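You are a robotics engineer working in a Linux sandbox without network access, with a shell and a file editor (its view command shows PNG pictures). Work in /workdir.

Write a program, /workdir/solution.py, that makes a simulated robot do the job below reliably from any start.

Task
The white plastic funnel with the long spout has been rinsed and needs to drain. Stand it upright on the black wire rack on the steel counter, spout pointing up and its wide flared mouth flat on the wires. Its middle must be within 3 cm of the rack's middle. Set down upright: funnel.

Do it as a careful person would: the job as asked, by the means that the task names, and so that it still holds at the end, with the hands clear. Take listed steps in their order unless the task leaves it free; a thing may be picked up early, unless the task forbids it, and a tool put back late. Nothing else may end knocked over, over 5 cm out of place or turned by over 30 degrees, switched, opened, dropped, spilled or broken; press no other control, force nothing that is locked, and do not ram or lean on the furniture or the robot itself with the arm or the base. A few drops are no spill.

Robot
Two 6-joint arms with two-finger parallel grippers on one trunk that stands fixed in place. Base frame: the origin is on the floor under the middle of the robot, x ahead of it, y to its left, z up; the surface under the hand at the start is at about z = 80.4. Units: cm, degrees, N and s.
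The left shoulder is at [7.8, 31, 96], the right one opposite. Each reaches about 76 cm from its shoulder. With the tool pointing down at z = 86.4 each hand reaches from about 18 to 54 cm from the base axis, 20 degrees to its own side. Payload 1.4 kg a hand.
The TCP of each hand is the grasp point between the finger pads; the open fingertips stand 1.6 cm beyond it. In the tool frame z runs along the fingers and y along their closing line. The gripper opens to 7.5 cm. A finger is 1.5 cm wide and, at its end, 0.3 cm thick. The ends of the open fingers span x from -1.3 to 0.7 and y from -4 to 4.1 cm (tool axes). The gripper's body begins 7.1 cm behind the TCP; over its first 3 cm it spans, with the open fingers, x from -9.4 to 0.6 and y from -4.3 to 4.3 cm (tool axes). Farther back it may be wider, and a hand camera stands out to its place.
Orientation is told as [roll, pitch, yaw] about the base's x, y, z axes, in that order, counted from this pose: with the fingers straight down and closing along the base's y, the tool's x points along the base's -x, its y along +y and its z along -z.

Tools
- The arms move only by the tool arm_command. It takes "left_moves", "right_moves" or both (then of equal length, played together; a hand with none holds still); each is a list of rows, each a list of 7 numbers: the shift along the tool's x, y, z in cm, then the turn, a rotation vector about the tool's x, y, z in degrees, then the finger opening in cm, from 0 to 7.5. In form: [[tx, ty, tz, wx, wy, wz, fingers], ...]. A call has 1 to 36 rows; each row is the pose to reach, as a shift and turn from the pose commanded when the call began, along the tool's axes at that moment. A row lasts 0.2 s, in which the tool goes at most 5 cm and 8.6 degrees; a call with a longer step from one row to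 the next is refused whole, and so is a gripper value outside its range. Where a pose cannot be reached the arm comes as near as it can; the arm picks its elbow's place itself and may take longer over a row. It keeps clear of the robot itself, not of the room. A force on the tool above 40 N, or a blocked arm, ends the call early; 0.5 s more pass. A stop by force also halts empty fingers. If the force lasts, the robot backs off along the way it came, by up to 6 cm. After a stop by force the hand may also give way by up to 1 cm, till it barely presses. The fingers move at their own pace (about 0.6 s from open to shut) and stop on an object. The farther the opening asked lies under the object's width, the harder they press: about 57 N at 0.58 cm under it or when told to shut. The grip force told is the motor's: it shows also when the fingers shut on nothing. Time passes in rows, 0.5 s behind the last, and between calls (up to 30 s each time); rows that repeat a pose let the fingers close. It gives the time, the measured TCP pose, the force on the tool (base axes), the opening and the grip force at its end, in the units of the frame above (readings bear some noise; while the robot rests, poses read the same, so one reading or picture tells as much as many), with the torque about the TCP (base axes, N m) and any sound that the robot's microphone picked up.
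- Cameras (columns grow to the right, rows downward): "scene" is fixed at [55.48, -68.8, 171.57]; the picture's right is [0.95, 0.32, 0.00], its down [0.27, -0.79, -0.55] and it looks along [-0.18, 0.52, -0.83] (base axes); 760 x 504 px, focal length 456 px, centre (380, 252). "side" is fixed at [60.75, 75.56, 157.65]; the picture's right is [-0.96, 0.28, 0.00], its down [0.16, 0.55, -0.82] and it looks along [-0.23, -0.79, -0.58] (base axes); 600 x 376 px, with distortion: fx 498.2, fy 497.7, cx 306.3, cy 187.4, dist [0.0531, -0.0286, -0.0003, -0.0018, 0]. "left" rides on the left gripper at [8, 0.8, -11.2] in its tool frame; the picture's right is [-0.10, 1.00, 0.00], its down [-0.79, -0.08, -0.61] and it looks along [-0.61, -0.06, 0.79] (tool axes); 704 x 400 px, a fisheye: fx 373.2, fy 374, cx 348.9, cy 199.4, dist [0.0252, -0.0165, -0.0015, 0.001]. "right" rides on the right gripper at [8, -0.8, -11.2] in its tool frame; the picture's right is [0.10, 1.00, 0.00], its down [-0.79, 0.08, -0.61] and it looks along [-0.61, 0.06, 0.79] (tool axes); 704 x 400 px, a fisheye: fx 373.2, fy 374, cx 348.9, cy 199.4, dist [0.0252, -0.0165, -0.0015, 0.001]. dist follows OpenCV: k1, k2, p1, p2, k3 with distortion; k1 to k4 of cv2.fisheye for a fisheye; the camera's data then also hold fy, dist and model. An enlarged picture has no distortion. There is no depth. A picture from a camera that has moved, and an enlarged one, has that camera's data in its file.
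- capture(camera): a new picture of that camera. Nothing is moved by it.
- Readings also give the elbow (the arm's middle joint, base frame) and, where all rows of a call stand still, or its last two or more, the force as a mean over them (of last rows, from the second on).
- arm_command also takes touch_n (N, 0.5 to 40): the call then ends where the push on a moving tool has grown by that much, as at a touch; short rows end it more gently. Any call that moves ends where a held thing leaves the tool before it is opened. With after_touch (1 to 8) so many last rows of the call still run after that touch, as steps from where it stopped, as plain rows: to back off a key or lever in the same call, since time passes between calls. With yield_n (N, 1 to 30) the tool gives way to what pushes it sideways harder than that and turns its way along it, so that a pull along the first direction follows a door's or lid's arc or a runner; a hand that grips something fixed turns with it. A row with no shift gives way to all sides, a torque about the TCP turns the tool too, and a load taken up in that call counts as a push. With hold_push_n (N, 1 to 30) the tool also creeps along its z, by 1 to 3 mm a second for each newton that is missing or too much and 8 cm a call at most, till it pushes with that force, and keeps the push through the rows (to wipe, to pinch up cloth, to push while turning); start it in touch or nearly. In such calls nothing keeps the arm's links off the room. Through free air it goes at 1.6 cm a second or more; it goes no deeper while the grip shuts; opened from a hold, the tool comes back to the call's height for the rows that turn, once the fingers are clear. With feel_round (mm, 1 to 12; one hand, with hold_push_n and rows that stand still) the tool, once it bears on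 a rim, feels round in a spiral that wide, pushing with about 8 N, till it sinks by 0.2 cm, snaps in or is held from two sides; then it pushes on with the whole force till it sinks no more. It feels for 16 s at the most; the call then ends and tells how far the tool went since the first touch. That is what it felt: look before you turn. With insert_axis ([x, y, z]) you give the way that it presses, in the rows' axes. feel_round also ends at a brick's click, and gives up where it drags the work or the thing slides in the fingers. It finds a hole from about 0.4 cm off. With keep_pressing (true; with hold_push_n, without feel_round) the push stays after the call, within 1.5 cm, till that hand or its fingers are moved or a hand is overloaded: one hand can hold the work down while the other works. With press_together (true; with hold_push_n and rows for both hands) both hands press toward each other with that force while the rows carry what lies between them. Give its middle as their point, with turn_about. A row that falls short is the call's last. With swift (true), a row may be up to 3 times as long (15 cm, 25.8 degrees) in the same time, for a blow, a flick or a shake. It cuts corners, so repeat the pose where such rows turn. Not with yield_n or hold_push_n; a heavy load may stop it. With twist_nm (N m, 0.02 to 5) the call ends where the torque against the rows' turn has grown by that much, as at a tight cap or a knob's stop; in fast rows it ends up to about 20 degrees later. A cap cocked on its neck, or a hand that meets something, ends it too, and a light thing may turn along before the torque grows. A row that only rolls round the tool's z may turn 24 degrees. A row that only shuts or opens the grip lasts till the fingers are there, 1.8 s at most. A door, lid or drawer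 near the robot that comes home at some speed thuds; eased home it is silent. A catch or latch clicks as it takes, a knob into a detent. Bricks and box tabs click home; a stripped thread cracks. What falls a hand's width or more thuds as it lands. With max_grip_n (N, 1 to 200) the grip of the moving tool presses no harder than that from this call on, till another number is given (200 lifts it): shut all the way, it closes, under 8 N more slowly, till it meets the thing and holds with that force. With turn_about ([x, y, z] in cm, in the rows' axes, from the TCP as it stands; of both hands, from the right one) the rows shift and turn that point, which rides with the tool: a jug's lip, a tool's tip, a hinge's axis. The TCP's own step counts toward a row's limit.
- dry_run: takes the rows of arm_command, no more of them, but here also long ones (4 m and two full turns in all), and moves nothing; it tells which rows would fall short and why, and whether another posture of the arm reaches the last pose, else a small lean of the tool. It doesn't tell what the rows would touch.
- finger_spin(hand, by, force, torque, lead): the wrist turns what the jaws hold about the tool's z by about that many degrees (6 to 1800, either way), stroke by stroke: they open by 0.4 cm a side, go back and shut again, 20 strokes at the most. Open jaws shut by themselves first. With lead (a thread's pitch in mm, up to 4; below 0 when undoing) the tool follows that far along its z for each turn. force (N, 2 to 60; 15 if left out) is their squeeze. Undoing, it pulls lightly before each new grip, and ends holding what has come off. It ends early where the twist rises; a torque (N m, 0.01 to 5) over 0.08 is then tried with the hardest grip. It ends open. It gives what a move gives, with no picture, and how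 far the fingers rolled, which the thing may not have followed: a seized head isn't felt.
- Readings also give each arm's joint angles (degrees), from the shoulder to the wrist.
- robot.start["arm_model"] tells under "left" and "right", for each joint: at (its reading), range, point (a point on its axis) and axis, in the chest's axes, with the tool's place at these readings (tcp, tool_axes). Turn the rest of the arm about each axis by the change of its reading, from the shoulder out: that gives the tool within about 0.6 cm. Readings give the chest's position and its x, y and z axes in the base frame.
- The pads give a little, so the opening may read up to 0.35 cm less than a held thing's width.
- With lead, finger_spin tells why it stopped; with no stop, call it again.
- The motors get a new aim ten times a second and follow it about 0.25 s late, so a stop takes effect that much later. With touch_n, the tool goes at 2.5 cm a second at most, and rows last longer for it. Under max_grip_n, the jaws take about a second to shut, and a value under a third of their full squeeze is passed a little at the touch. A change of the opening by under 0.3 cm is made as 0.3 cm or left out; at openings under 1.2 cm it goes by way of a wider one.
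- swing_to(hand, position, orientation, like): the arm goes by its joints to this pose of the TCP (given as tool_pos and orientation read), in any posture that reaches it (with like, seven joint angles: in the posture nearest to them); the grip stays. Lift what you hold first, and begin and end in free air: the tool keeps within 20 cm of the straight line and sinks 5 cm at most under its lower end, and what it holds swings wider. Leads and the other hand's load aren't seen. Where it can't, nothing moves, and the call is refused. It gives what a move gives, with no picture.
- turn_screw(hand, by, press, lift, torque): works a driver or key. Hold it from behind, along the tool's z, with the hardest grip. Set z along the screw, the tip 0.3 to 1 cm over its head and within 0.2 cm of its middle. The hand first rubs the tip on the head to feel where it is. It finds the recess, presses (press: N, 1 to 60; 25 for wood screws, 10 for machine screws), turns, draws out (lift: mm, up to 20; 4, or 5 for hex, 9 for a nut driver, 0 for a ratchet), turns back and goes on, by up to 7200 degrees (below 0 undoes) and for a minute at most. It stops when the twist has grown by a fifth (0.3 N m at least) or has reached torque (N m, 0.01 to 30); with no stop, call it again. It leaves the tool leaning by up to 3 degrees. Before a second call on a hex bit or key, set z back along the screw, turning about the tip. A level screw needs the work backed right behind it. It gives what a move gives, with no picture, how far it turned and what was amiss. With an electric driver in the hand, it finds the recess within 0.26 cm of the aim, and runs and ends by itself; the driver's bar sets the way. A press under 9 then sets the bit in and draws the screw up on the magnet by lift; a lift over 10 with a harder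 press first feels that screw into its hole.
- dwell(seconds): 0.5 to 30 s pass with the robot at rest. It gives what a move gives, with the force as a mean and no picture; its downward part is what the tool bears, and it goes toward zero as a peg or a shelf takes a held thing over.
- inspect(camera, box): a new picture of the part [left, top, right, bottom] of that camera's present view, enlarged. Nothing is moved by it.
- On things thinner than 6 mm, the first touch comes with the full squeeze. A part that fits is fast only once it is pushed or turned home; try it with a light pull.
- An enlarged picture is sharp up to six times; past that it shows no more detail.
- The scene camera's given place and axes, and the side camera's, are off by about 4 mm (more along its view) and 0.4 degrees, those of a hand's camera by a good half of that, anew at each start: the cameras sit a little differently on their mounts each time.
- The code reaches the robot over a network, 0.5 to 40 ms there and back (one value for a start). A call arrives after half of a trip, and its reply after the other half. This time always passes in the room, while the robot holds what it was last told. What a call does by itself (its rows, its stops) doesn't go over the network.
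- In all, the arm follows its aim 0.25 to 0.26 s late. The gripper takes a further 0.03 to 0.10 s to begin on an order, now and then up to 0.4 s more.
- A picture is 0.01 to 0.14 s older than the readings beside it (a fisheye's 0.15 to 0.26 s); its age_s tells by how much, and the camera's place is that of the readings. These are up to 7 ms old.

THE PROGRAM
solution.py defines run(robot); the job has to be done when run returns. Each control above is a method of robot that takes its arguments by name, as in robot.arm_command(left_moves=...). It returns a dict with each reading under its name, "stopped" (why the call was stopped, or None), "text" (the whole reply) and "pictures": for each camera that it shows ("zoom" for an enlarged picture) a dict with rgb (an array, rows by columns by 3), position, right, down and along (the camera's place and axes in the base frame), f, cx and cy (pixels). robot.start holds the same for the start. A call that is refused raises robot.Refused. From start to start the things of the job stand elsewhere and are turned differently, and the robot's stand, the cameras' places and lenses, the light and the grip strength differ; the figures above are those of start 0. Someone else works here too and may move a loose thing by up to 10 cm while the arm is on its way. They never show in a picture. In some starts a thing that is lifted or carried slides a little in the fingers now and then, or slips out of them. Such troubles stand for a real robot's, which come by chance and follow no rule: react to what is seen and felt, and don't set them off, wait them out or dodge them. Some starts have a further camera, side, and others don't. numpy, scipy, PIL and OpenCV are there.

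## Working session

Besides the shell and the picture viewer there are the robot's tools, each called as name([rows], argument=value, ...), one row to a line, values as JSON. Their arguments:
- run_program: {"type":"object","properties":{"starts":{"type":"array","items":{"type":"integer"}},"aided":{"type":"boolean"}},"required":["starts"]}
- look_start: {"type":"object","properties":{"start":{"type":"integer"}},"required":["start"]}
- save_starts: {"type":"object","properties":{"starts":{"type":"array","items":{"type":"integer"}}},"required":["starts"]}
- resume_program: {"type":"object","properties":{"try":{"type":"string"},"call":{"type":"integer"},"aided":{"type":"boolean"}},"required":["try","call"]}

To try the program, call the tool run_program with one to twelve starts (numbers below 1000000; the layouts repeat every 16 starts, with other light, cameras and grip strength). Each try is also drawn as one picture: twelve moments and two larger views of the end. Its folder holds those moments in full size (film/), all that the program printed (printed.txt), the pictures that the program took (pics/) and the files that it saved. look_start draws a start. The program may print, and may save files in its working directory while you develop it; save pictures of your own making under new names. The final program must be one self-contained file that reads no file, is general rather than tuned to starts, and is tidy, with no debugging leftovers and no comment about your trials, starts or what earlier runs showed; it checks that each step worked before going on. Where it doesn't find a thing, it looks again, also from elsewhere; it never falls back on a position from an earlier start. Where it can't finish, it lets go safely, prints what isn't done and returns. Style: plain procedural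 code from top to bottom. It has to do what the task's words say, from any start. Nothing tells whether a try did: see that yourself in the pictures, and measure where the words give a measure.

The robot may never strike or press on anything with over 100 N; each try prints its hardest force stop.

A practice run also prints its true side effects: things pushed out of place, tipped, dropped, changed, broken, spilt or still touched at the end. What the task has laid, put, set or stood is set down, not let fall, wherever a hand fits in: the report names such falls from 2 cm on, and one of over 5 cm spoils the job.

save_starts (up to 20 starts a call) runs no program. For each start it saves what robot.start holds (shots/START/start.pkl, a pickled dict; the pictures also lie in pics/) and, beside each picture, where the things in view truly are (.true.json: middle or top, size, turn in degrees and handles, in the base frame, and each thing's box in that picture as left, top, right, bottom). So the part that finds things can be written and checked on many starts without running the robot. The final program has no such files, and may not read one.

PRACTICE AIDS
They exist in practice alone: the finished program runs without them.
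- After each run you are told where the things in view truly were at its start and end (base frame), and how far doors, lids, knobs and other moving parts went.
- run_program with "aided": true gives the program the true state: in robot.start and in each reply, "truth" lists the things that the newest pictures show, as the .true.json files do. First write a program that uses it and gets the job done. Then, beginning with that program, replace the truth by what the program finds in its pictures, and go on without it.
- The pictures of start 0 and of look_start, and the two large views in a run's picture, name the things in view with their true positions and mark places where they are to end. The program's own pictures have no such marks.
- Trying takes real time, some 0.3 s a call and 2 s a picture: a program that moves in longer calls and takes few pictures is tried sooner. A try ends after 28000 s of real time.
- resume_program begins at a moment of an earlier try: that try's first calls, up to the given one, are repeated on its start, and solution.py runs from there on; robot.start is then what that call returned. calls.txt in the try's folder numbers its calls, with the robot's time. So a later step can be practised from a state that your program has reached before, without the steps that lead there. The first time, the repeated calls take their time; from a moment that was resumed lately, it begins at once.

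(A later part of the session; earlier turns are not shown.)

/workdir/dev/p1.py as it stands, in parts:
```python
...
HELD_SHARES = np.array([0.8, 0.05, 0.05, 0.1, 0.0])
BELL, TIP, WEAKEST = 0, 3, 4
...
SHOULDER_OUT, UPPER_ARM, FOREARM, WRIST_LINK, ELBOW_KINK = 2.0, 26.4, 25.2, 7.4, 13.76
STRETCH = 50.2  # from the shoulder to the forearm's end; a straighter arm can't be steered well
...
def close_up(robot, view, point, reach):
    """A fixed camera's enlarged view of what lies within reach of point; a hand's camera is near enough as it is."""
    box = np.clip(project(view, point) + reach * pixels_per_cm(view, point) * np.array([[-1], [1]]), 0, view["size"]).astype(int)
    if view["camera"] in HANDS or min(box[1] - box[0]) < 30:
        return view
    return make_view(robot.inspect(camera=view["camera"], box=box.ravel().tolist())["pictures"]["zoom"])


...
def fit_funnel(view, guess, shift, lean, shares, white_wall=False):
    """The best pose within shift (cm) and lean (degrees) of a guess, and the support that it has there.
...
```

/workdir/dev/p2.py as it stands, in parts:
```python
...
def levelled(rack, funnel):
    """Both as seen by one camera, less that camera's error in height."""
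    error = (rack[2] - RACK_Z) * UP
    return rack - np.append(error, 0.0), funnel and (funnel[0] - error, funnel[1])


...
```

```bash
cd /workdir && wc -l solution.py && cat solution.py | sed -n 1,420p
```

```text
804 solution.py
"""Stand the funnel on its mouth in the middle of the wire rack.

The funnel, the rack and the bowl are found by matching their outlines to the pictures. A hand takes the
funnel by its spout and sets it down, on the way for the other hand if one alone can't reach. This is
repeated until the pictures show it standing in the rack's middle. Units are cm and degrees, in the base frame.
"""
import cv2
import numpy as np
from scipy.ndimage import maximum_filter1d, uniform_filter1d
from scipy.spatial.transform import Rotation

UP = np.array([0.0, 0.0, 1.0])

# The things. The funnel's foot is the middle of its mouth, and its axis runs from there to the spout's tip.
COUNTER_Z = 80.4
WORK_AREA = np.array([[25.0, -65.0], [95.0, 55.0]])
RACK_Z, RACK_HALF = COUNTER_Z + 1.8, np.array([19.75, 12.75])
BOWL_FLOOR, BOWL_Z, BOWL_RADIUS = COUNTER_Z + 1.1, COUNTER_Z + 9.0, 9.2
LENGTH, MID_SPOUT = 16.85, 12.0
FUNNEL_H = np.array([0.0, 0.55, 0.6, 2.65, 4.95, 6.95, LENGTH])
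FUNNEL_R = np.array([4.62, 4.62, 3.75, 3.68, 2.56, 1.98, 1.57])
FUNNEL_RINGS = [(0.0, 3.6), (0.0, 4.62), (0.55, 4.62), (0.6, 3.75), (LENGTH, 1.57), (LENGTH, 1.44)]
SPOUT_TAPER = 0.083  # cm of width for each cm of length

# How much each part of the funnel's outline counts: the bell, either side of the spout, its tip, and the
# weakest of the last three. The bowl hides the bell from a hand's camera, and the hand hides the spout it holds.
RESTING_SHARES = np.array([0.3, 0.15, 0.15, 0.25, 0.15])
APPROACH_SHARES = np.array([0.1, 0.2, 0.2, 0.3, 0.2])
HELD_SHARES = np.array([0.8, 0.05, 0.05, 0.1, 0.0])
BELL, TIP, WEAKEST = 0, 3, 4

# The robot. In tool axes, HAND_BALLS (x, y, z, radius) cover the open fingers, the body and the camera,
# and FINGER_OUTLINE runs round one half of the gripper as that camera sees it.
HANDS = ("left", "right")
ARM_FOOT = {"left": np.array([6.0, 30.0, 96.0]), "right": np.array([6.0, -30.0, 96.0])}
SHOULDER_OUT, UPPER_ARM, FOREARM, WRIST_LINK, ELBOW_KINK = 2.0, 26.4, 25.2, 7.4, 13.76
STRETCH = 50.2  # from the shoulder to the forearm's end; a straighter arm can't be steered well
WRIST_IN_TOOL = np.array([-4.4, 0.0, -16.65])
TOOL_DOWN = np.diag([-1.0, 1.0, -1.0])
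TOOL_LEVEL = np.array([[0.0, 0.0, 1.0], [0.0, 1.0, 0.0], [-1.0, 0.0, 0.0]])
HAND_BALLS = np.array(
    [[x, side * 3.8, z, r] for side in (-1, 1) for x, z, r in
     ((-0.3, 1.0, 0.6), (0.0, -3.0, 1.0), (-4.5, -3.0, 1.0), (0.0, -7.5, 1.0), (-8.8, -8.0, 1.2), (-4.4, -11.0, 4.5))]
    + [[-4.4, 0.0, -17.0, 5.5], [4.0, 0.0, -13.0, 2.0], [8.6, 0.0, -12.0, 2.0]])
FINGER_OUTLINE = np.array([[-5.5, 3.3, -2.2], [-1.5, 3.4, 2.0], [0.7, 3.4, 2.0], [0.7, 4.4, 2.0], [0.7, 6.5, -6.0], [0.7, 5.0, -11.0]])
OPEN = 7.5

# The work. A grip is the height on the funnel and the angle by which the fingers point toward its mouth.
GRIPS = np.array([[height, angle] for height in (10.5, 12.0, 13.5) for angle in (10, 16, 22, *range(30, 180, 10))
                  if (LENGTH - height) * np.sin(np.radians(angle)) < 5.0])
GRIP_COST = ((GRIPS[:, 1] - 22) / 60) ** 2 + 0.2 * (GRIPS[:, 0] - 10.5)
GRIP_DEPTH, STANDOFF, HOVER = 0.4, 9.0, 3.5
GRIP_FORCE = 25.0  # N, for a standing funnel; one that leans needs more, or it turns between the fingers
USUAL_DROOP, MOST_DROOP = 1.0, 3.5  # how much lower than it reads the soft arm holds its hand
ASIDE = {"left": 80.0, "right": -80.0}
LOOKOUTS = [("left", -10.0), ("right", 10.0), ("left", -40.0), ("right", 40.0), ("right", -15.0), ("left", 15.0)]
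NEAR_MIDDLE, ATTEMPTS = 1.6, 10


# Geometry

def unit(vectors):
    return vectors / np.linalg.norm(vectors, axis=-1, keepdims=True)


def turn(vectors):
    return Rotation.from_rotvec(vectors, degrees=True).as_matrix()


def angle_between(a, b):
    return np.degrees(np.arccos(np.clip(np.sum(a * b, axis=-1), -1.0, 1.0)))


def level_distance(a, b):
    return np.linalg.norm(a[..., :2] - b[..., :2], axis=-1)


def grid(*axes):
    return np.stack(np.meshgrid(*axes, indexing="ij"), -1).reshape(-1, len(axes))


def frame_along(direction):
    """Three square unit rows, the first along direction one way or the other."""
    return np.linalg.svd(direction[None])[2]


def measured(arms, hand):
    """The tool's pose as last read: its place, and its axes as columns."""
    reading = arms["reading"]
    axes = Rotation.from_euler("xyz", reading[hand + "_orientation"], degrees=True).as_matrix() @ TOOL_DOWN
    return np.array(reading[hand + "_tool_pos"], float), axes


def climb(score, start, spread, random, rounds=8, count=300):
    """Maximise score (of an array of parameter rows) by sampling ever closer round the best rows."""
    best, covariance = np.array(start, float), np.diag(np.square(spread))
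    for _ in range(rounds):
        rows = random.multivariate_normal(best, covariance, count)
        rows[0] = best
        values = score(rows)
        order = np.argsort(-values)[: count // 10]
        offsets = rows[order] - rows[order].mean(0)
        best, covariance = rows[order[0]], 0.15 * covariance + offsets.T @ offsets / len(order)
    return best, float(values[order[0]])


# Pictures

def make_view(picture):
    """A picture without distortion, also as log brightness, with its camera and a mask of what counts in it."""
    rgb = picture["rgb"]
    lens = np.array([[picture["f"], 0, picture["cx"] - 0.5], [0, picture.get("fy", picture["f"]), picture["cy"] - 0.5], [0, 0, 1.0]])
    if "dist" in picture:
        model = cv2.fisheye if picture["model"] == "fisheye" else cv2
        maps = model.initUndistortRectifyMap(lens, np.array(picture["dist"], float), np.eye(3), lens, rgb.shape[1::-1], cv2.CV_32FC1)
        rgb = cv2.remap(rgb, *maps, cv2.INTER_CUBIC, borderMode=cv2.BORDER_REPLICATE)
    axes = np.array([picture["right"], picture["down"], picture["along"]], float)
    rgb = rgb.astype(np.float32)
    return {"eye": np.array(picture["position"], float), "matrix": lens @ axes, "f": picture["f"],
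            "size": np.array(rgb.shape[1::-1]), "rgb": rgb, "log": np.log(rgb + 20.0), "clear": np.ones_like(rgb[..., 0])}


def project(view, points):
    q = (points - view["eye"]).astype(np.float32) @ view["matrix"].T.astype(np.float32)
    return q[..., :2] / np.maximum(q[..., 2:], 0.1)


def sample(view, image, points):
    return cv2.remap(image, project(view, points), None, cv2.INTER_LINEAR)


def pixels_per_cm(view, point):
    return view["f"] / np.linalg.norm(point - view["eye"])


def take_view(robot, arms, camera):
    """A new view; in that of a hand's camera the open gripper is masked."""
    view = {**make_view(robot.capture(camera=camera)["pictures"][camera]), "camera": camera}
    if camera in HANDS:
        pos, axes = measured(arms, camera)
        gripper = np.vstack([FINGER_OUTLINE, FINGER_OUTLINE[::-1] * [1, -1, 1]])
        cv2.fillPoly(view["clear"], [project(view, pos + gripper @ axes.T).astype(np.int32)], 0)
    return view


def close_up(robot, view, point, reach):
    """A fixed camera's enlarged view of what lies within reach of point; a hand's camera is near enough as it is."""
    box = np.clip(project(view, point) + reach * pixels_per_cm(view, point) * np.array([[-1], [1]]), 0, view["size"]).astype(int)
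    if view["camera"] in HANDS or min(box[1] - box[0]) < 30:
        return view
    return make_view(robot.inspect(camera=view["camera"], box=box.ravel().tolist())["pictures"]["zoom"])


def edge_map(view, blur, faint=0.015):
    """Edge strength from 0 to 1, as a vector at twice the edge's angle."""
    image = cv2.GaussianBlur(view["log"], (0, 0), blur)
    gx, gy = cv2.Scharr(image, -1, 1, 0, scale=1 / 32), cv2.Scharr(image, -1, 0, 1, scale=1 / 32)
    energy = (gx * gx + gy * gy).mean(2)
    floor = 6 * np.percentile(energy[::4, ::4], 25) + (faint / blur) ** 2
    return np.dstack([(gx * gx - gy * gy).mean(2), (2 * gx * gy).mean(2)]) * (view["clear"] / (energy + floor))[..., None].astype(np.float32)


def blue_map(view, blur):
    """How bluish the picture is, whatever its brightness."""
    red, green, blue = cv2.split(np.log(cv2.GaussianBlur(view["rgb"], (0, 0), blur) + 2.0))
    return blue - 0.7 * green - 0.3 * red


def wire_map(view, scale):
    """Strength of thin dark lines, from 0 to 1."""
    grey = cv2.GaussianBlur(view["log"].mean(2), (0, 0), max(0.6, 0.07 * scale))
    size = 2 * int(max(2, 0.45 * scale)) + 1
    depth = cv2.morphologyEx(grey, cv2.MORPH_BLACKHAT, cv2.getStructuringElement(cv2.MORPH_ELLIPSE, (size, size))) ** 2
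    return depth / (depth + 0.12 ** 2)


def edge_support(view, edges, outlines, tangents):
    """How well the picture's edges agree with each of several like outlines, point by point."""
    typical = outlines[len(outlines) // 2]
    along = unit(project(view, typical + 0.1 * tangents) - project(view, typical - 0.1 * tangents) + 1e-6)
    found = sample(view, edges, outlines)
    return found[..., 0] * (along[:, 1] ** 2 - along[:, 0] ** 2) - found[..., 1] * (2 * along[:, 0] * along[:, 1])


def ring(radius, height, count):
    """Points and tangents of a level circle round the z axis."""
    t = np.linspace(0, 2 * np.pi, count, endpoint=False)
    return np.stack([radius * np.cos(t), radius * np.sin(t), np.full(count, height)], -1), np.stack([-np.sin(t), np.cos(t), 0 * t], -1)


# The rack, as (x, y, z, yaw) of the middle of its top, and the bowl, as the middle of its rim

def rack_lines():
    """Points on the rack's frame, on its wires, in its meshes and on the bare counter round it."""
    frame, near, far = (np.vstack([grid(np.arange(-18, 19), [-b, b]), grid([-a, a], np.arange(-11, 12))])
                        for a, b in RACK_HALF + [[0.0], [1.2], [2.4]])
    across, lengthwise = np.arange(-14, 15) * 1.25, np.arange(-3, 4) * 3.25
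    gaps_x, gaps_y = np.arange(-14.5, 15) * 1.25, np.arange(-3.5, 4) * 3.25
    return frame, np.vstack([grid(across, gaps_y), grid(gaps_x, lengthwise)]), grid(gaps_x, gaps_y), np.vstack([near, far])


def rack_points(racks, local):
    """Where these points of the rack's own plane lie, for each of several poses."""
    c, s = np.cos(np.radians(racks[:, 3:])), np.sin(np.radians(racks[:, 3:]))
    x, y = local.T
    return racks[:, None, :3] + np.stack([c * x - s * y, s * x + c * y, np.zeros((len(racks), len(x)))], -1)


def outside_rack(rack, points):
    """How far points lie beyond the rack's edge, seen from above; below 0 within it."""
    return np.max(np.abs((points - rack[:3]) @ turn(rack[3] * UP))[..., :2] - RACK_HALF, axis=-1)


def search_rack(view):
    """The rack's rough pose: a field of wires with bare counter round it, in the picture as seen from above."""
    cell, reach = 0.5, 28.0
    xs, ys = (np.arange(low - reach, high + reach, cell) for low, high in WORK_AREA.T)
    wires = wire_map(view, pixels_per_cm(view, np.append(WORK_AREA.mean(0), RACK_Z)))
    above = sample(view, cv2.GaussianBlur(wires, (0, 0), 1.0), grid(xs, ys, [RACK_Z]).reshape(len(xs), len(ys), 3))
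    steps = np.arange(-reach, reach + cell, cell)
    patch = grid(steps, steps, [0.0]).reshape(len(steps), len(steps), 3)
    found = []
    for yaw in np.arange(0.0, 180.0, 3.0):
        out = outside_rack(np.array([0.0, 0.0, 0.0, yaw]), patch)
        parts = ((out < 0, 1.0), (np.abs(out) < 0.5, 0.5), ((out > 0.8) & (out < 3.5), -1.5))
        template = sum(weight * part / part.sum() for part, weight in parts).astype(np.float32)
        _, value, _, (j, i) = cv2.minMaxLoc(cv2.matchTemplate(above, template, cv2.TM_CCORR))
        found.append([value, xs[i] + reach, ys[j] + reach, RACK_Z, yaw])
    return np.array(max(found)[1:])


def fit_rack(view, rack):
    """The rack's pose near a rough one, and by how much its frame and its wires stand out there."""
    scale = pixels_per_cm(view, rack[:3])
    sharp, lines, random = wire_map(view, scale), rack_lines(), np.random.default_rng(0)
    for blur, spread, weights in ((0.35, [1.0, 1.0, 0.3, 2.0], (1, 0, 0, -1)), (0.08, [0.2, 0.2, 0.4, 0.4], (1, 1, -1, 0))):
        wires = cv2.GaussianBlur(sharp, (0, 0), blur * scale)

        def score(rows):
            total = sum(weight * sample(view, wires, rack_points(rows, part)).mean(1) for weight, part in zip(weights, lines) if weight)
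            return total - 0.003 * (rows[:, 2] - RACK_Z) ** 2

        rack, _ = climb(score, rack, spread, random, count=400)
    frame, on_wires, meshes, around = (sample(view, sharp, rack_points(rack[None], part)).mean() for part in lines)
    return rack, np.array([frame - around, on_wires - meshes])


def find_rack(robot, view):
    """The rack's pose, or None where this view doesn't show it."""
    rough = search_rack(view)
    rack, contrast = fit_rack(close_up(robot, view, rough[:3], 24.0), rough)
    return rack if np.all(contrast > [0.3, 0.1]) else None


def find_bowl(view, near):
    """Where the bowl's rim shows within 12 cm of near; taken to be at near where it doesn't show."""
    near = np.append(near[:2], BOWL_Z)
    edges = cv2.GaussianBlur(edge_map(view, 0.8), (0, 0), 0.15 * pixels_per_cm(view, near))
    points, tangents = ring(BOWL_RADIUS, 0.0, 48)
    places = near + grid(np.arange(-12, 12.1, 0.5), np.arange(-12, 12.1, 0.5), [0.0])
    values = edge_support(view, edges, points + places[:, None], tangents).mean(1)
    return places[values.argmax()] if values.max() > 0.33 else near


# The funnel, as (foot, axis)

def funnel_outline(funnel, eye, step):
    """The funnel's edges as seen from eye, and points on its plain face.

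    The edges come as points, tangents and part numbers: 0 the bell, 1 and 2 the upper spout's sides, 3 its tip.
    """
    foot, axis = funnel
    eye_h = (eye - foot) @ axis
    toward = unit(eye - foot - eye_h * axis + 1e-6)
    eye_r = (eye - foot) @ toward
    h = np.arange(1.0, LENGTH, step)
    r = np.interp(h, FUNNEL_H, FUNNEL_R)
    slope = (np.interp(h + 0.1, FUNNEL_H, FUNNEL_R) - np.interp(h - 0.1, FUNNEL_H, FUNNEL_R)) / 0.2
    c = (r + slope * (eye_h - h)) / max(eye_r, 1e-3)
    h, r, slope, c = (values[np.abs(c) < 0.95] for values in (h, r, slope, c))
    lines = [(np.stack([r * c, r * s, h], -1), np.stack([slope * c, slope * s, np.ones_like(h)], -1))
             for s in (np.sqrt(1 - c * c), -np.sqrt(1 - c * c))]
    lines += [ring(radius, height, int(np.sqrt(radius) * 7 / step)) for height, radius in FUNNEL_RINGS]
    points, tangents = (np.vstack(arrays) for arrays in zip(*lines))
    rays = points[:, None] + unit([eye_r, 0, eye_h] - points)[:, None] * np.geomspace(0.1, 20, 40)[:, None]
    seen = ~np.any(np.hypot(rays[..., 0], rays[..., 1]) < np.interp(rays[..., 2], FUNNEL_H, FUNNEL_R, 0, 0) - 0.02, axis=1)
    parts = np.select([points[:, 2] < 7.0, points[:, 2] < 10.5, points[:, 2] == LENGTH, points[:, 1] > 0], [0, -1, 3, 1], 2)
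    face_h, t = grid(np.arange(3.0, 15.1, 1.5), [-0.4, 0.0, 0.4]).T
    face_r = np.interp(face_h, FUNNEL_H, FUNNEL_R)
    face = np.stack([face_r * np.cos(t), face_r * np.sin(t), face_h], -1)
    frame = np.array([toward, np.cross(axis, toward), axis])
    return foot + points[seen] @ frame, tangents[seen] @ frame, parts[seen], foot + face @ frame


def search_funnel(view, tilts, keep):
    """The best few rough poses of a funnel that rests in the work area at one of these tilts."""
    scale = pixels_per_cm(view, np.append(WORK_AREA.mean(0), COUNTER_Z))
    edges, wires = cv2.GaussianBlur(edge_map(view, 0.8), (0, 0), 0.15 * scale), wire_map(view, scale)
    shifts = grid(np.arange(-7, 7, 0.5), np.arange(-7, 7, 0.5), [0.0])[:, None]
    found = []
    for tilt in np.radians(tilts):
        height = BOWL_FLOOR + FUNNEL_R[0] * np.sin(tilt)
        for foot in grid(*(np.arange(low + 7, high + 7, 14.0) for low, high in WORK_AREA.T), [height]):
            for axis in ring(np.sin(tilt), np.cos(tilt), max(1, int(48 * np.sin(tilt))))[0]:
                points, tangents, _, face = funnel_outline((foot, axis), view["eye"], 1.0)
                values = edge_support(view, edges, points + shifts, tangents).mean(1) - 0.3 * sample(view, wires, face + shifts).mean(1)
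                found.append((values.max(), foot + shifts[values.argmax(), 0], axis))
    chosen = []
    for _, foot, axis in sorted(found, key=lambda item: -item[0]):
        if len(chosen) < keep and all(np.linalg.norm(foot - other) > 3 or angle_between(axis, way) > 20 for other, way in chosen):
            chosen.append((foot, axis))
    return chosen


def fit_funnel(view, guess, shift, lean, shares, white_wall=False):
    """The best pose within shift (cm) and lean (degrees) of a guess, and the support that it has there.

    The support tells for each part of the outline how well it shows, and shares weighs the parts. Against the
    white wall the funnel shows mainly by being bluer; there the wall's seams are ignored, what is burnt out
    is left open, and the guess counts for more. A pose is a row of three shifts and two leans, each within 1.
    """
    pivot = guess[0] + MID_SPOUT * guess[1]
    shifts = frame_along(pivot - view["eye"]) * [[min(shift, 3.0)], [shift], [shift]]
    leans = frame_along(guess[1])[1:] * lean
    scale = pixels_per_cm(view, pivot)
    wires, burnt = wire_map(view, scale), cv2.GaussianBlur(view["clear"] * (view["rgb"][..., 1:].min(2) > 248), (0, 0), 2.0)
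    if white_wall:
        view = {**view, "log": cv2.morphologyEx(view["log"], cv2.MORPH_CLOSE, np.ones((7, 7)))}
    sharp = edge_map(view, np.clip(0.07 * scale, 0.8, 1.5), 0.007 if white_wall else 0.015)
    stages = [(spread, cv2.GaussianBlur(sharp, (0, 0), blur * scale), blue_map(view, (0.08 + blur / 2) * scale), 0.12 + blur)
              for spread, blur in ((0.6, 0.2), (0.25, 0.08), (0.1, 0.02))]
    random = np.random.default_rng(0)

    def pose(row):
        axis = turn(row[3:] @ leans) @ guess[1]
        return pivot + row[:3] @ shifts - MID_SPOUT * axis, axis

    def outline(row):
        foot, axis = pose(row)
        points, tangents, parts, face = funnel_outline((foot, axis), view["eye"], 0.5)
        normals = unit(np.cross(tangents, points - view["eye"]))
        core = foot + np.clip((points - foot) @ axis, 2.0, LENGTH - 2.0)[:, None] * axis
        normals *= np.sign(np.sum(normals * (points - core), axis=1, keepdims=True))
        members = (parts == np.arange(4)[:, None]) & (sample(view, view["clear"], points[None]) > 0.9)
        points, face = ((p - pivot - row[:3] @ shifts) @ turn(row[3:] @ leans) for p in (points, face))
        return points, tangents, normals, members / np.maximum(members.sum(1, keepdims=True), [[25], [6], [6], [5]]), face

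    def match(rows, edges, blue, gap, points, tangents, normals, members, face):
        turns, places = turn(rows[:, 3:] @ leans).transpose(0, 2, 1), (pivot + rows[:, :3] @ shifts)[:, None]
        outlines = points @ turns + places
        found = edge_support(view, edges, outlines, tangents)
        stray = np.sum(0.01 * rows ** 2 + np.maximum(np.abs(rows) - 1, 0), axis=1)
        if white_wall:
            bluer = sample(view, blue, outlines - gap * normals) - sample(view, blue, outlines + gap * normals)
            found = np.maximum(found, 0.45 * found + 0.55 * np.tanh(bluer / 0.011) * sample(view, view["clear"], outlines))
            found = np.maximum(found, 0.45 * sample(view, burnt, outlines) + np.minimum(found, 0))
            stray += 0.015 * level_distance(places[:, 0], pivot) ** 2
        support = found @ members.T
        support = np.column_stack([support, support[:, 1:].min(1)])
        clutter = sample(view, wires, face @ turns + places).mean(1)
        return support @ shares - 0.3 * clutter - stray, support

    seeds = random.uniform(-1, 1, (12000, 5))
    fits = []
    for row in seeds[np.argsort(-match(seeds, *stages[0][1:], *outline(np.zeros(5)))[0])[:6]]:
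        for spread, *maps in stages:
            lines = outline(row)
            row, value = climb(lambda rows: match(rows, *maps, *lines)[0], row, spread / np.array([shift] * 3 + [lean / 6] * 2), random, 6)
        fits.append((value, row))
    row = max(fits, key=lambda fit: fit[0])[1]
    return pose(row), match(row[None], *stages[-1][1:], *outline(row))[1][0]


def find_funnel(robot, view):
    """The funnel's pose, standing, leaning or lying, or None where this view doesn't show it.

    Standing, it looks much like lying with its spout turned away; the whole ring of its tip tells the two apart.
    """
    fits = []
    for tilts, keep, least_tip, doubt in (([0], 2, 0.8, 0.0), ([15, 30, 45, 60, 80, 100], 6, 0.0, 0.04)):
        for foot, axis in search_funnel(view, tilts, keep):
            funnel, support = fit_funnel(close_up(robot, view, foot + 8 * axis, 12.0), (foot, axis), 2.0, 14.0, RESTING_SHARES)
            floating = max(funnel[0][2] - FUNNEL_R[0] * np.hypot(*funnel[1][:2]) - RACK_Z - 2.0, 0.0)
            fits.append((support @ RESTING_SHARES - doubt - 0.05 * floating, support[TIP], funnel))
        value, tip, funnel = max(fits, key=lambda fit: fit[0])
        if value > 0.56 and tip > least_tip:
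            return funnel
    return None


# The arms. A tool pose is (place, axes as columns). The same pose in the arm's own terms is a wrist row:
# the wrist's bearing, radius and height from the arm's foot, then the tool's dip, swing and roll.

def wrist_of(hand, pose):
    pos, axes = pose
    offset = pos + axes @ WRIST_IN_TOOL - ARM_FOOT[hand]
    outward = unit(offset * [1, 1, 0])
    local = np.stack([outward, np.cross(UP, outward), np.broadcast_to(UP, outward.shape)], -2) @ axes @ TOOL_LEVEL.T
    bearing, dip, swing, roll = np.degrees([
        np.arctan2(outward[..., 1], outward[..., 0]), np.arctan2(-local[..., 2, 0], local[..., 0, 0]),
        np.arcsin(np.clip(local[..., 1, 0], -1, 1)), np.arctan2(-local[..., 1, 2], local[..., 1, 1])])
    return np.stack([bearing, np.sum(offset * outward, -1), offset[..., 2], dip, swing, roll], -1)


def pose_of(hand, wrists):
    bearings = turn(wrists[..., :1] * UP)
    axes = bearings @ Rotation.from_euler("YZX", wrists[..., 3:], degrees=True).as_matrix() @ TOOL_LEVEL
    return ARM_FOOT[hand] + bearings[..., 0] * wrists[..., 1:2] + UP * wrists[..., 2:3] - axes @ WRIST_IN_TOOL, axes


def forearm_end(wrists):
    """How far out from the shoulder and how far above it the forearm ends."""
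    dip = np.radians(wrists[..., 3])
    return wrists[..., 1] - SHOULDER_OUT - WRIST_LINK * np.cos(dip), wrists[..., 2] + WRIST_LINK * np.sin(dip)


def strain(wrists):
    """A cost that grows toward the arm's limits and is infinite beyond them."""
    out, up = forearm_end(wrists)
    span = np.hypot(out, up)
```

```bash
cd /workdir && cat solution.py | sed -n 420,810p; cat dev/mk.sh
```

```text
    span = np.hypot(out, up)
    slope = np.degrees(np.arctan2(up, out) - np.arccos(np.clip((FOREARM ** 2 + span ** 2 - UPPER_ARM ** 2) / (2 * FOREARM * span), -1, 1)))
    loads = ((span, 43.0, STRETCH - 0.8), (span, 16.0, 10.0), (out, 12.0, 4.0), (np.abs(wrists[..., 3] + slope - ELBOW_KINK), 65.0, 85.0),
             (np.abs(wrists[..., 4]), 0.0, 75.0), (np.abs(wrists[..., 5]), 0.0, 112.0))
    shares = np.maximum([(value - easy) / (limit - easy) for value, easy, limit in loads], 0)
    return np.where(shares.max(0) > 1, np.inf, 3 * np.sum(shares ** 2, axis=0))


def backed_off(pose, distance):
    return pose[0] - distance * pose[1][..., 2], pose[1]


def ball_centres(pose, balls):
    return pose[0][..., None, :] + balls[:, :3] @ np.swapaxes(pose[1], -1, -2)


def tucked(bearing):
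    """The wrist row of a hand that is drawn in and held high."""
    return np.array([bearing, 23.0, 29.0, 70.0, 0.0, 0.0])


def route(hand, start, end, balls, columns):
    """Wrist rows from over start to end, raised so that the balls clear the rack and the columns (x, y, top, radius)."""
    first, last = wrist_of(hand, start), wrist_of(hand, end)
    path = np.linspace(first, last, 2 + int(np.linalg.norm((last - first) * [1, 1, 1, 0.4, 0.4, 0.4])))
    centres = ball_centres(pose_of(hand, path), balls)
    near = level_distance(centres[:, :, None], columns) < balls[:, 3:] + columns[:, 3] + 2.5
    floor = np.where(near, columns[:, 2] + 4.0, RACK_Z + HOVER).max(-1)
    rise = np.maximum(floor + balls[:, 3] - centres[..., 2], 0).max(1)
    path[:, 2] += uniform_filter1d(maximum_filter1d(rise, 7), 7)
    return np.vstack([path, last])


def lag(arms, hand):
    """From where the soft arm has got to, to where it is aimed."""
    return arms["aim"][hand][0] - measured(arms, hand)[0]


def grip_width(arms, hand):
    return arms["reading"][hand + "_grip_width"]


def follow(robot, arms, hand, path, pace):
    """Move through these wrist rows at up to pace (cm a row), gently at both ends; False if the move was stopped."""
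    path = np.vstack([wrist_of(hand, arms["aim"][hand]), path])
    path = np.linspace(path[:-1], path[1:], 8, axis=1).reshape(-1, 6)
    out, up = forearm_end(path)
    path[:, 1] -= np.maximum(out - np.sqrt(np.maximum(STRETCH ** 2 - up ** 2, 0)), 0)
    steps = np.linalg.norm(np.diff(pose_of(hand, path)[0], axis=0), axis=1)
    turns = np.abs(np.diff(path[:, [0, 3, 4, 5]], axis=0)).sum(1)
    effort = np.append(0, np.cumsum(np.maximum(steps, turns / 2))) / pace
    s = np.append(np.linspace(0, 1, int(1.5 * effort[-1]) + 2)[1:], 1.0)
    wrists = np.column_stack([np.interp(s * s * (3 - 2 * s) * effort[-1], effort, column) for column in path.T])
    for part in np.array_split(wrists, np.ceil(len(wrists) / 36)):
        (pos, axes), (aim_pos, aim_axes) = pose_of(hand, part), arms["aim"][hand]
        rows = np.column_stack([(pos - aim_pos) @ aim_axes, Rotation.from_matrix(aim_axes.T @ axes).as_rotvec(degrees=True),
                                np.full(len(part), arms["opening"][hand])])
        arms["reading"] = robot.arm_command(**{hand + "_moves": rows.tolist()})
        if arms["reading"]["stopped"]:
            arms["aim"][hand] = measured(arms, hand)
            return False
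        arms["aim"][hand] = pos[-1], axes[-1]
    return True


def move_to(robot, arms, hand, pose, pace=1.2):
    return follow(robot, arms, hand, wrist_of(hand, pose), pace)


def raise_by(robot, arms, hand, height):
    pos, axes = arms["aim"][hand]
    return move_to(robot, arms, hand, (pos + height * UP, axes))


def holds(arms, hand):
    return arms["opening"][hand] < OPEN and 2.6 < grip_width(arms, hand) < 4.3


def set_fingers(robot, arms, hand, opening, force=GRIP_FORCE):
    arms["opening"][hand] = opening
    arms["reading"] = robot.arm_command(**{hand + "_moves": [[0, 0, 0, 0, 0, 0, opening]] * 2}, max_grip_n=force)


def swing(robot, arms, hand, bearing):
    """Turn a hand that is drawn in to another bearing; False if the move was stopped."""
    pos, axes = pose_of(hand, tucked(bearing))
    angles = Rotation.from_matrix(axes @ TOOL_DOWN).as_euler("xyz", degrees=True)
    try:
        arms["reading"] = robot.swing_to(hand=hand, position=pos.tolist(), orientation=angles.tolist(),
                                         like=list(arms["reading"][hand + "_joint angles"]))
    except robot.Refused:
        return follow(robot, arms, hand, tucked(bearing), 3.0)
    arms["aim"][hand] = measured(arms, hand) if arms["reading"]["stopped"] else (pos, axes)
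    return not arms["reading"]["stopped"]


def park(robot, arms, hand):
    """Raise the hand above all that stands on the counter, draw it in and turn it aside; False if it stays blocked."""
    everything = np.array([[0.0, 0.0, RACK_Z + LENGTH - 1.0, np.inf]])
    for pace in (3.5, 1.5, 1.5):
        start = arms["aim"][hand]
        path = route(hand, start, pose_of(hand, tucked(wrist_of(hand, start)[0])), HAND_BALLS, everything)
        if follow(robot, arms, hand, path, pace) and swing(robot, arms, hand, ASIDE[hand]):
            return True
    return False


# Planning. world holds the funnel, the rack and the bowl as last seen.

def clearance(world, pose):
    """The hand's least distance from the counter, the rack and the bowl's wall."""
    centres, radii = ball_centres(pose, HAND_BALLS), HAND_BALLS[:, 3]
    ground = np.where(outside_rack(world["rack"], centres) < radii + 1.0, RACK_Z, COUNTER_Z)
    wall = np.hypot(level_distance(centres, world["bowl"]) - BOWL_RADIUS, np.maximum(centres[..., 2] - BOWL_Z, 0))
    return np.min(np.minimum(centres[..., 2] - ground, wall - 0.7) - radii, axis=-1)


def best_grasps(world, hand, funnel):
    """For each of GRIPS, the cost and the tool pose of taking the funnel from the side that suits this hand best."""
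    foot, axis = funnel
    across = unit(np.cross(axis, (foot - ARM_FOOT[hand]) * [1, 1, 0]) + 1e-6)
    sides = ring(1.0, 0.0, 36)[0] @ np.array([np.cross(across, axis), across, axis])
    height, angle = GRIPS[:, 0, None, None], np.radians(GRIPS[:, 1, None, None])
    x, z = -np.sin(angle) * sides - np.cos(angle) * axis, np.cos(angle) * sides - np.sin(angle) * axis
    pose = foot + height * axis + GRIP_DEPTH * z, np.stack([x, np.cross(z, x), z], -1)
    gaps = np.array([clearance(world, backed_off(pose, part * STANDOFF)) for part in (0.0, 0.5, 1.0)])
    cost = strain(wrist_of(hand, pose)) + 0.3 * strain(wrist_of(hand, backed_off(pose, STANDOFF)))
    cost += np.where((gaps.min(0) < -0.2) | (gaps[-1] < MOST_DROOP), np.inf, 0.5 * np.maximum(2.5 - gaps.min(0), 0) ** 2)
    best = np.arange(len(GRIPS)), cost.argmin(1)
    return cost[best], pose[0][best], pose[1][best]


def resting_places(world):
    """Where the funnel can stand, and a cost for each place: on the rack, in the bowl or on the counter between."""
    rack, bowl = world["rack"], world["bowl"]
    on_rack = rack[:3] + np.vstack([np.zeros(3)] + [ring(radius, 0.0, 12)[0] for radius in (1.5, 4.0, 6.5, 10.0, 13.0)])
    on_rack = on_rack[outside_rack(rack, on_rack) < -6.2]
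    corners = np.array([rack[:3], bowl, world["funnel"][0] + 6 * world["funnel"][1]])
    mix = grid(np.arange(9), np.arange(7)) / 8
    mix = mix[mix.sum(1) <= 1]
    between = corners[0] + mix @ (corners[1:] - corners[0])
    between = between[(outside_rack(rack, between) > 6.0) & (level_distance(between, bowl) > BOWL_RADIUS + 7.5)]
    places = np.vstack([on_rack, between * [1, 1, 0] + COUNTER_Z * UP, np.append(bowl[:2], BOWL_FLOOR)])
    distance = level_distance(places, rack)
    return places, np.where(distance < NEAR_MIDDLE, 1.5 * distance, 2.0 + 0.1 * distance + 3.0 * (places[:, 2] < RACK_Z - 0.1))


def rate_places(world):
    """The resting places, and by hand, place and grip the tool's axes and the cost of finishing the job from there."""
    places, fees = resting_places(world)
    grasps = [[best_grasps(world, hand, (place, UP)) for place in places] for hand in HANDS]
    costs, axes = (np.array([[grasp[k] for grasp in row] for row in grasps]) for k in (0, 2))
    costs += GRIP_COST + fees[:, None]
    final = level_distance(places, world["rack"]) < NEAR_MIDDLE
    onward = np.min(costs + costs[:, final].min(1, keepdims=True), axis=(0, 2))
    return places, axes, costs + np.where(final, 0.0, onward)[:, None]


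def plan_grasp(world):
    """The hand, the grip and the tool pose with which to take the funnel, or None where no grasp leads on."""
    grasps = [best_grasps(world, hand, world["funnel"]) for hand in HANDS]
    costs = rate_places(world)[2].min(1) + [grasp[0] for grasp in grasps]
    side, grip = np.unravel_index(costs.argmin(), costs.shape)
    return (HANDS[side], grip, (grasps[side][1][grip], grasps[side][2][grip])) if np.isfinite(costs.min()) else None


def plan_place(world, hand, grip):
    """The best place for the funnel in this hand and grip, with the tool's axes there, or None."""
    places, axes, costs = rate_places(world)
    side = HANDS.index(hand)
    best = costs[side, :, grip].argmin()
    return (places[best], axes[side, best, grip]) if np.isfinite(costs[side, best, grip]) else None


# The steps of the job

def fixed_cameras(robot):
    return [camera for camera in ("scene", "side") if camera in robot.start["pictures"]]


def levelled(rack, funnel):
    """Both as seen by one camera, less that camera's error in height."""
    error = (rack[2] - RACK_Z) * UP
    return rack - np.append(error, 0.0), funnel and (funnel[0] - error, funnel[1])


def grounded(funnel, rack, eye):
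    """A standing funnel slid along the line of sight to the height of the rack or the bowl's floor; any other as it is."""
    foot, axis = funnel
    rise = (RACK_Z if outside_rack(rack, foot) < 0 else BOWL_FLOOR) - foot[2]
    sight = foot + MID_SPOUT * axis - eye
    return (foot + sight * rise / sight[2], axis) if angle_between(axis, UP) < 6.0 and abs(rise) < 2.5 else funnel


def survey(robot, arms, last):
    """Find the things with the fixed cameras, else with the hands' cameras from several places; None if that fails."""
    world = {}
    for camera, bearing in [(camera, None) for camera in fixed_cameras(robot)] + LOOKOUTS:
        if camera in HANDS:
            swing(robot, arms, camera, bearing)
        view = take_view(robot, arms, camera)
        if camera in HANDS:
            swing(robot, arms, camera, ASIDE[camera])
        rack, funnel = find_rack(robot, view), find_funnel(robot, view)
        if rack is not None:
            rack, funnel = levelled(rack, funnel)
            funnel = funnel and grounded(funnel, rack, view["eye"])
        seen = {} if rack is None else {"rack": rack}
        if funnel:
            seen.update(funnel=funnel, bowl=find_bowl(view, last["bowl"] if last else funnel[0]))
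        if len(seen) == 3:
            return seen
        world = {**seen, **world}
    return world if len(world) == 3 else None


def stands_in_middle(world, tolerance):
    foot, axis = world["funnel"]
    return angle_between(axis, UP) < 6.0 and abs(foot[2] - RACK_Z) < 2.0 and level_distance(foot, world["rack"]) < tolerance


def pick_up(robot, arms, world, hand, grip, pose, insist):
    """Bring the fingers round the spout, steered by the hand's camera, and shut them; True if they hold it.

    Where that camera doesn't find the spout the hand stops short, unless insist is set.
    """
    foot, axis = world["funnel"]
    heights = np.array([1.0, 5.0, 9.0, 13.0, 16.0])
    radii = np.interp(heights, FUNNEL_H, FUNNEL_R)
    columns = np.column_stack([foot + heights[:, None] * axis + radii[:, None] * UP, radii])
    columns = np.vstack([columns, np.append(world["bowl"], BOWL_RADIUS)])
    standoff = backed_off(pose, STANDOFF)
    if not (swing(robot, arms, hand, wrist_of(hand, standoff)[0])
            and follow(robot, arms, hand, route(hand, arms["aim"][hand], standoff, HAND_BALLS, columns), 3.0)):
        return False
    shift, doubt = USUAL_DROOP * UP, 4.0
    for back in (4.0, 0.0):
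        seen, support = fit_funnel(take_view(robot, arms, hand), (foot + shift, axis), doubt, 9.0, APPROACH_SHARES, white_wall=True)
        spot = seen[0] + GRIPS[grip, 0] * (seen[1] - axis)
        sure = support[WEAKEST] > 0.4 and support @ APPROACH_SHARES > 0.52 and level_distance(spot, foot) < 3.2
        if sure or (insist and support[WEAKEST] > 0.3):
            shift, doubt = spot - foot, 2.0
        elif not insist:
            print("The spout isn't seen where it was; looking again.")
            return False
        if not move_to(robot, arms, hand, backed_off((pose[0] + shift + lag(arms, hand), pose[1]), back)):
            return False
    set_fingers(robot, arms, hand, 0.0, GRIP_FORCE + 0.5 * angle_between(axis, UP))
    return holds(arms, hand)


def as_held(arms, hand, funnel):
    """The funnel's foot and axis in the axes of the tool as it is aimed, with the grip's width and the arm's sag just then."""
    pos, axes = arms["aim"][hand]
    return {"foot": (funnel[0] - pos) @ axes, "axis": funnel[1] @ axes, "width": grip_width(arms, hand), "sag": lag(arms, hand)[2]}


def sunk(arms, hand, held):
    """How much lower the funnel hangs by now: the arm sags, and a narrower grip tells how far the tapered spout has slid."""
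    return lag(arms, hand)[2] - held["sag"] + max(held["width"] - grip_width(arms, hand), 0.0) / SPOUT_TAPER


def pose_over(held, place, axes, height):
    """The tool pose near these axes that holds the funnel upright at this height over place."""
    axes = Rotation.align_vectors([UP], [axes @ held["axis"]])[0].as_matrix() @ axes
    return place + height * UP - axes @ held["foot"], axes


def carry(robot, arms, world, hand, held, target):
    """Lift the funnel clear and bring it over the target, in short stretches and higher by as much as it has sunk."""
    flange = held["foot"] + ring(FUNNEL_R[0], 0.0, 12)[0] @ np.roll(frame_along(held["axis"]), -1, axis=0)
    balls = np.vstack([HAND_BALLS, np.column_stack([flange, np.zeros(12)]), np.append(held["foot"] + LENGTH * held["axis"], FUNNEL_R[-1])])
    path = route(hand, arms["aim"][hand], pose_over(held, *target, HOVER), balls, np.append(world["bowl"], BOWL_RADIUS)[None])
    for stretch in [path[:1]] * 2 + np.array_split(path[1:], np.ceil(len(path) / 15)):
        higher = max(sunk(arms, hand, held), 0.0)
        if not (follow(robot, arms, hand, stretch + [0, 0, higher, 0, 0, 0], 2.2) and holds(arms, hand)):
            return False
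    return True


def look_at_held(robot, arms, world, hand, held):
    """Bring the rack's place in world up to date and return the held funnel as the same camera sees it, or None."""
    pos, axes = arms["aim"][hand]
    guess = pos + axes @ held["foot"] - sunk(arms, hand, held) * UP, axes @ held["axis"]
    lean = min(4.0 + angle_between(world["funnel"][1], UP) / 3, 25.0)
    best, best_support = None, 0.55
    for camera in fixed_cameras(robot):
        view = take_view(robot, arms, camera)
        rack = find_rack(robot, view)
        if rack is None:
            continue
        near = close_up(robot, view, guess[0] + 6 * guess[1], 13.0)
        funnel, support = fit_funnel(near, guess, 4.0, lean, HELD_SHARES)
        if best is None:
            world["rack"] = levelled(rack, None)[0]
        if support[BELL] > best_support:
            (world["rack"], best), best_support = levelled(rack, funnel), support[BELL]
        if best_support > 0.7:
            break
    return best


def bring_over_place(robot, arms, world, hand, grip):
    """Carry the funnel to just over its place, corrected by the pictures; False if it has left the fingers."""
    held, target = as_held(arms, hand, world["funnel"]), plan_place(world, hand, grip)
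    for _ in range(4):
        arrived = carry(robot, arms, world, hand, held, target)
        if not holds(arms, hand):
            return False
        funnel = look_at_held(robot, arms, world, hand, held)
        foot = funnel[0] if funnel else target[0]
        held = as_held(arms, hand, funnel) if funnel else held
        target = plan_place(world, hand, grip) or target
        if arrived and level_distance(foot, target[0]) < 2.0:
            move_to(robot, arms, hand, pose_over(held, *target, 1.5 + max(sunk(arms, hand, held), 0.0)))
            break
    return holds(arms, hand)


def set_down(robot, arms, hand):
    """Lower the funnel in small steps until the hand sinks no more, then take the pressure off; False if it has left the fingers."""
    heights = [measured(arms, hand)[0][2]]
    while len(heights) < 24 and holds(arms, hand) and raise_by(robot, arms, hand, -0.7):
        heights.append(measured(arms, hand)[0][2])
        under_way = heights[0] - heights[-1] > 0.4 or lag(arms, hand)[2] < -1.3
        if under_way and heights[-2] - heights[-1] < 0.1:
            raise_by(robot, arms, hand, 0.7)
            break
    return holds(arms, hand)


def let_go(robot, arms, hand):
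    """Open the fingers, draw them back and park the hand; False if it doesn't come free."""
    for _ in range(3):
        set_fingers(robot, arms, hand, OPEN)
        if grip_width(arms, hand) > OPEN - 1.5:
            move_to(robot, arms, hand, backed_off(arms["aim"][hand], STANDOFF), 1.5)
            return park(robot, arms, hand)
    return False


def stand_funnel_on_rack(robot, arms):
    """Do the job; returns None when it is seen to be done, else what stood in the way."""
    for hand in HANDS:
        if not park(robot, arms, hand):
            return f"the {hand} arm is blocked"
    world, missed, fallen = survey(robot, arms, None), None, False
    for attempt in range(ATTEMPTS):
        if world is None:
            return "the funnel or the rack can't be found"
        if stands_in_middle(world, min(NEAR_MIDDLE + 0.2 * attempt, 2.5)) and not fallen:
            return None
        grasp = plan_grasp(world)
        if grasp is None:
            return "neither hand can take the funnel to the rack's middle"
        hand, grip, pose = grasp
        unmoved = missed is not None and np.linalg.norm(missed - world["funnel"][0]) < 1.5
        missed = None
        if pick_up(robot, arms, world, hand, grip, pose, insist=unmoved):
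            fallen = not (bring_over_place(robot, arms, world, hand, grip) and set_down(robot, arms, hand))
            if fallen:
                print("The funnel has slipped out of the fingers; taking it again.")
        else:
            missed = world["funnel"][0]
        if not let_go(robot, arms, hand):
            return f"the {hand} hand doesn't come free"
        world = survey(robot, arms, world)
    return None if world and stands_in_middle(world, 2.8) else f"{ATTEMPTS} attempts didn't bring it there"


def run(robot):
    arms = {"reading": robot.start, "opening": dict.fromkeys(HANDS, OPEN)}
    arms["aim"] = {hand: measured(arms, hand) for hand in HANDS}
    try:
        trouble = stand_funnel_on_rack(robot, arms)
    except robot.Refused as refusal:
        trouble = f"the robot refused a call ({refusal})"
        for hand in HANDS:
            if holds(arms, hand):
                set_down(robot, arms, hand)
                let_go(robot, arms, hand)
    if trouble:
        print(f"Not done: the funnel isn't seen standing in the middle of the rack, as {trouble}.")
    else:
        print("Done: the funnel stands on its mouth in the middle of the rack.")
cd /workdir; cat dev/p1.py dev/p2.py > dev/clean.py; cat dev/clean.py "$@" > solution.py; python -m py_compile solution.py
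```

```bash
cd /workdir && cp dev/p1.py dev/p1_d.py && cp dev/p2.py dev/p2_d.py && python - <<'E'
import re
def sub(path, pairs):
    s=open(path).read()
    for a,b in pairs:
        if a in s:
            assert s.count(a)==1,(a,s.count(a))
            s=s.replace(a,b); print(path,'ok',a[:50].replace('\n',' '))
    open(path,'w').write(s)
pairs=[
("then the tool's dip, swing and roll.","then the tool's dip, veer and roll."),
("bearing, dip, swing, roll = np.degrees([","bearing, dip, veer, roll = np.degrees(["),
("offset[..., 2], dip, swing, roll], -1)","offset[..., 2], dip, veer, roll], -1)"),
("""    shares = np.maximum([(value - easy) / (limit - easy) for value, easy, limit in loads], 0)
    return np.where(shares.max(0) > 1, np.inf, 3 * np.sum(shares ** 2, axis=0))""",
"""    used = np.maximum([(value - easy) / (limit - easy) for value, easy, limit in loads], 0)
    return np.where(used.max(0) > 1, np.inf, 3 * np.sum(used ** 2, axis=0))"""),
("""    slope = np.degrees(np.arctan2(up, out) - np.arccos(np.clip((FOREARM ** 2 + span ** 2 - UPPER_ARM ** 2) / (2 * FOREARM * span), -1, 1)))
    loads = ((span, 43.0, STRETCH - 0.8), (span, 16.0, 10.0), (out, 12.0, 4.0), (np.abs(wrists[..., 3] + slope - ELBOW_KINK), 65.0, 85.0),
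""","""    fold = np.arccos(np.clip((FOREARM ** 2 + span ** 2 - UPPER_ARM ** 2) / (2 * FOREARM * span), -1, 1))
    bend = wrists[..., 3] + np.degrees(np.arctan2(up, out) - fold) - ELBOW_KINK
    loads = ((span, 43.0, STRETCH - 0.8), (span, 16.0, 10.0), (out, 12.0, 4.0), (np.abs(bend), 65.0, 85.0),
"""),
("""    return np.dstack([(gx * gx - gy * gy).mean(2), (2 * gx * gy).mean(2)]) * (view["clear"] / (energy + floor))[..., None].astype(np.float32)
""","""    gain = (view["clear"] / (energy + floor)).astype(np.float32)
    return np.dstack([(gx * gx - gy * gy).mean(2) * gain, (2 * gx * gy).mean(2) * gain])
"""),
("""        near = close_up(robot, view, guess[0] + 6 * guess[1], 13.0)
        funnel, support = fit_funnel(near, guess, 4.0, lean, HELD_SHARES)
        if best is None:
            world["rack"] = levelled(rack, None)[0]
        if support[BELL] > best_support:
            (world["rack"], best), best_support = levelled(rack, funnel), support[BELL]
""","""        funnel, support = fit_funnel(close_up(robot, view, guess[0] + 6 * guess[1], 13.0), guess, 4.0, lean, HELD_SHARES)
        rack, funnel = levelled(rack, funnel)
        if support[BELL] > best_support:
            world["rack"], best, best_support = rack, funnel, support[BELL]
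        elif best is None:
            world["rack"] = rack
"""),
('print("The funnel has slipped out of the fingers; taking it again.")','print("The fingers have lost their hold on the funnel; taking it again.")'),
]
sub('dev/p1.py',pairs); sub('dev/p2.py',pairs)
E
sh dev/mk.sh; awk 'length>140{print FILENAME": "FNR": "length}' solution.py; python -m pyflakes solution.py 2>/dev/null; wc -l solution.py; md5sum solution.py
```

```text
dev/p1.py ok     return np.dstack([(gx * gx - gy * gy).mean(2),
dev/p2.py ok then the tool's dip, swing and roll.
dev/p2.py ok bearing, dip, swing, roll = np.degrees([
dev/p2.py ok offset[..., 2], dip, swing, roll], -1)
dev/p2.py ok     shares = np.maximum([(value - easy) / (limit -
dev/p2.py ok     slope = np.degrees(np.arctan2(up, out) - np.ar
dev/p2.py ok         near = close_up(robot, view, guess[0] + 6 
dev/p2.py ok print("The funnel has slipped out of the fingers; 
806 solution.py
65c364475f0459a5cb3724e6adddcb80  solution.py
```

run_program(starts=[300,301])

```text
start 300: the program ran to its end; ended at 60 s after 40 calls; force stops 0; side effects: none; picture: runs/024_start300/film.png
truly, at the start (base frame, cm): stuffing funnel middle [57.0, 18.0, 90.0], turned -90.0 degrees; cooling rack middle [50.7, -25.5, 81.3], turned 96.0 degrees; steel mixing bowl middle [57.0, 18.0, 84.9], turned -90.0 degrees
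truly, at the end (base frame, cm): stuffing funnel middle [51.3, -25.2, 90.7], turned -128.0 degrees; cooling rack middle [50.7, -25.5, 81.3], turned 96.0 degrees
Done: the funnel stands on its mouth in the middle of the rack.

start 301: the program ran to its end; ended at 55 s after 39 calls; force stops 0; side effects: none; picture: runs/024_start301/film.png
truly, at the start (base frame, cm): stuffing funnel middle [57.0, 28.0, 90.0], turned -90.0 degrees; cooling rack middle [49.7, -10.0, 81.3], turned -90.0 degrees; bench scraper middle [52.4, -47.8, 81.6], turned 176.0 degrees; plastic sheet middle [48.6, -57.5, 79.4], its own corners [[34.9, -41.0, 74.6], [37.8, -71.1, 71.4], [68.1, -73.3, 82.0], [70.9, -43.4, 81.1]], 64% lying open; steel mixing bowl middle [57.0, 28.0, 84.9], turned -90.0 degrees
truly, at the end (base frame, cm): stuffing funnel middle [49.9, -10.7, 90.7], turned -131.0 degrees; cooling rack middle [49.7, -10.0, 81.3], turned -90.0 degrees
Done: the funnel stands on its mouth in the middle of the rack.
```

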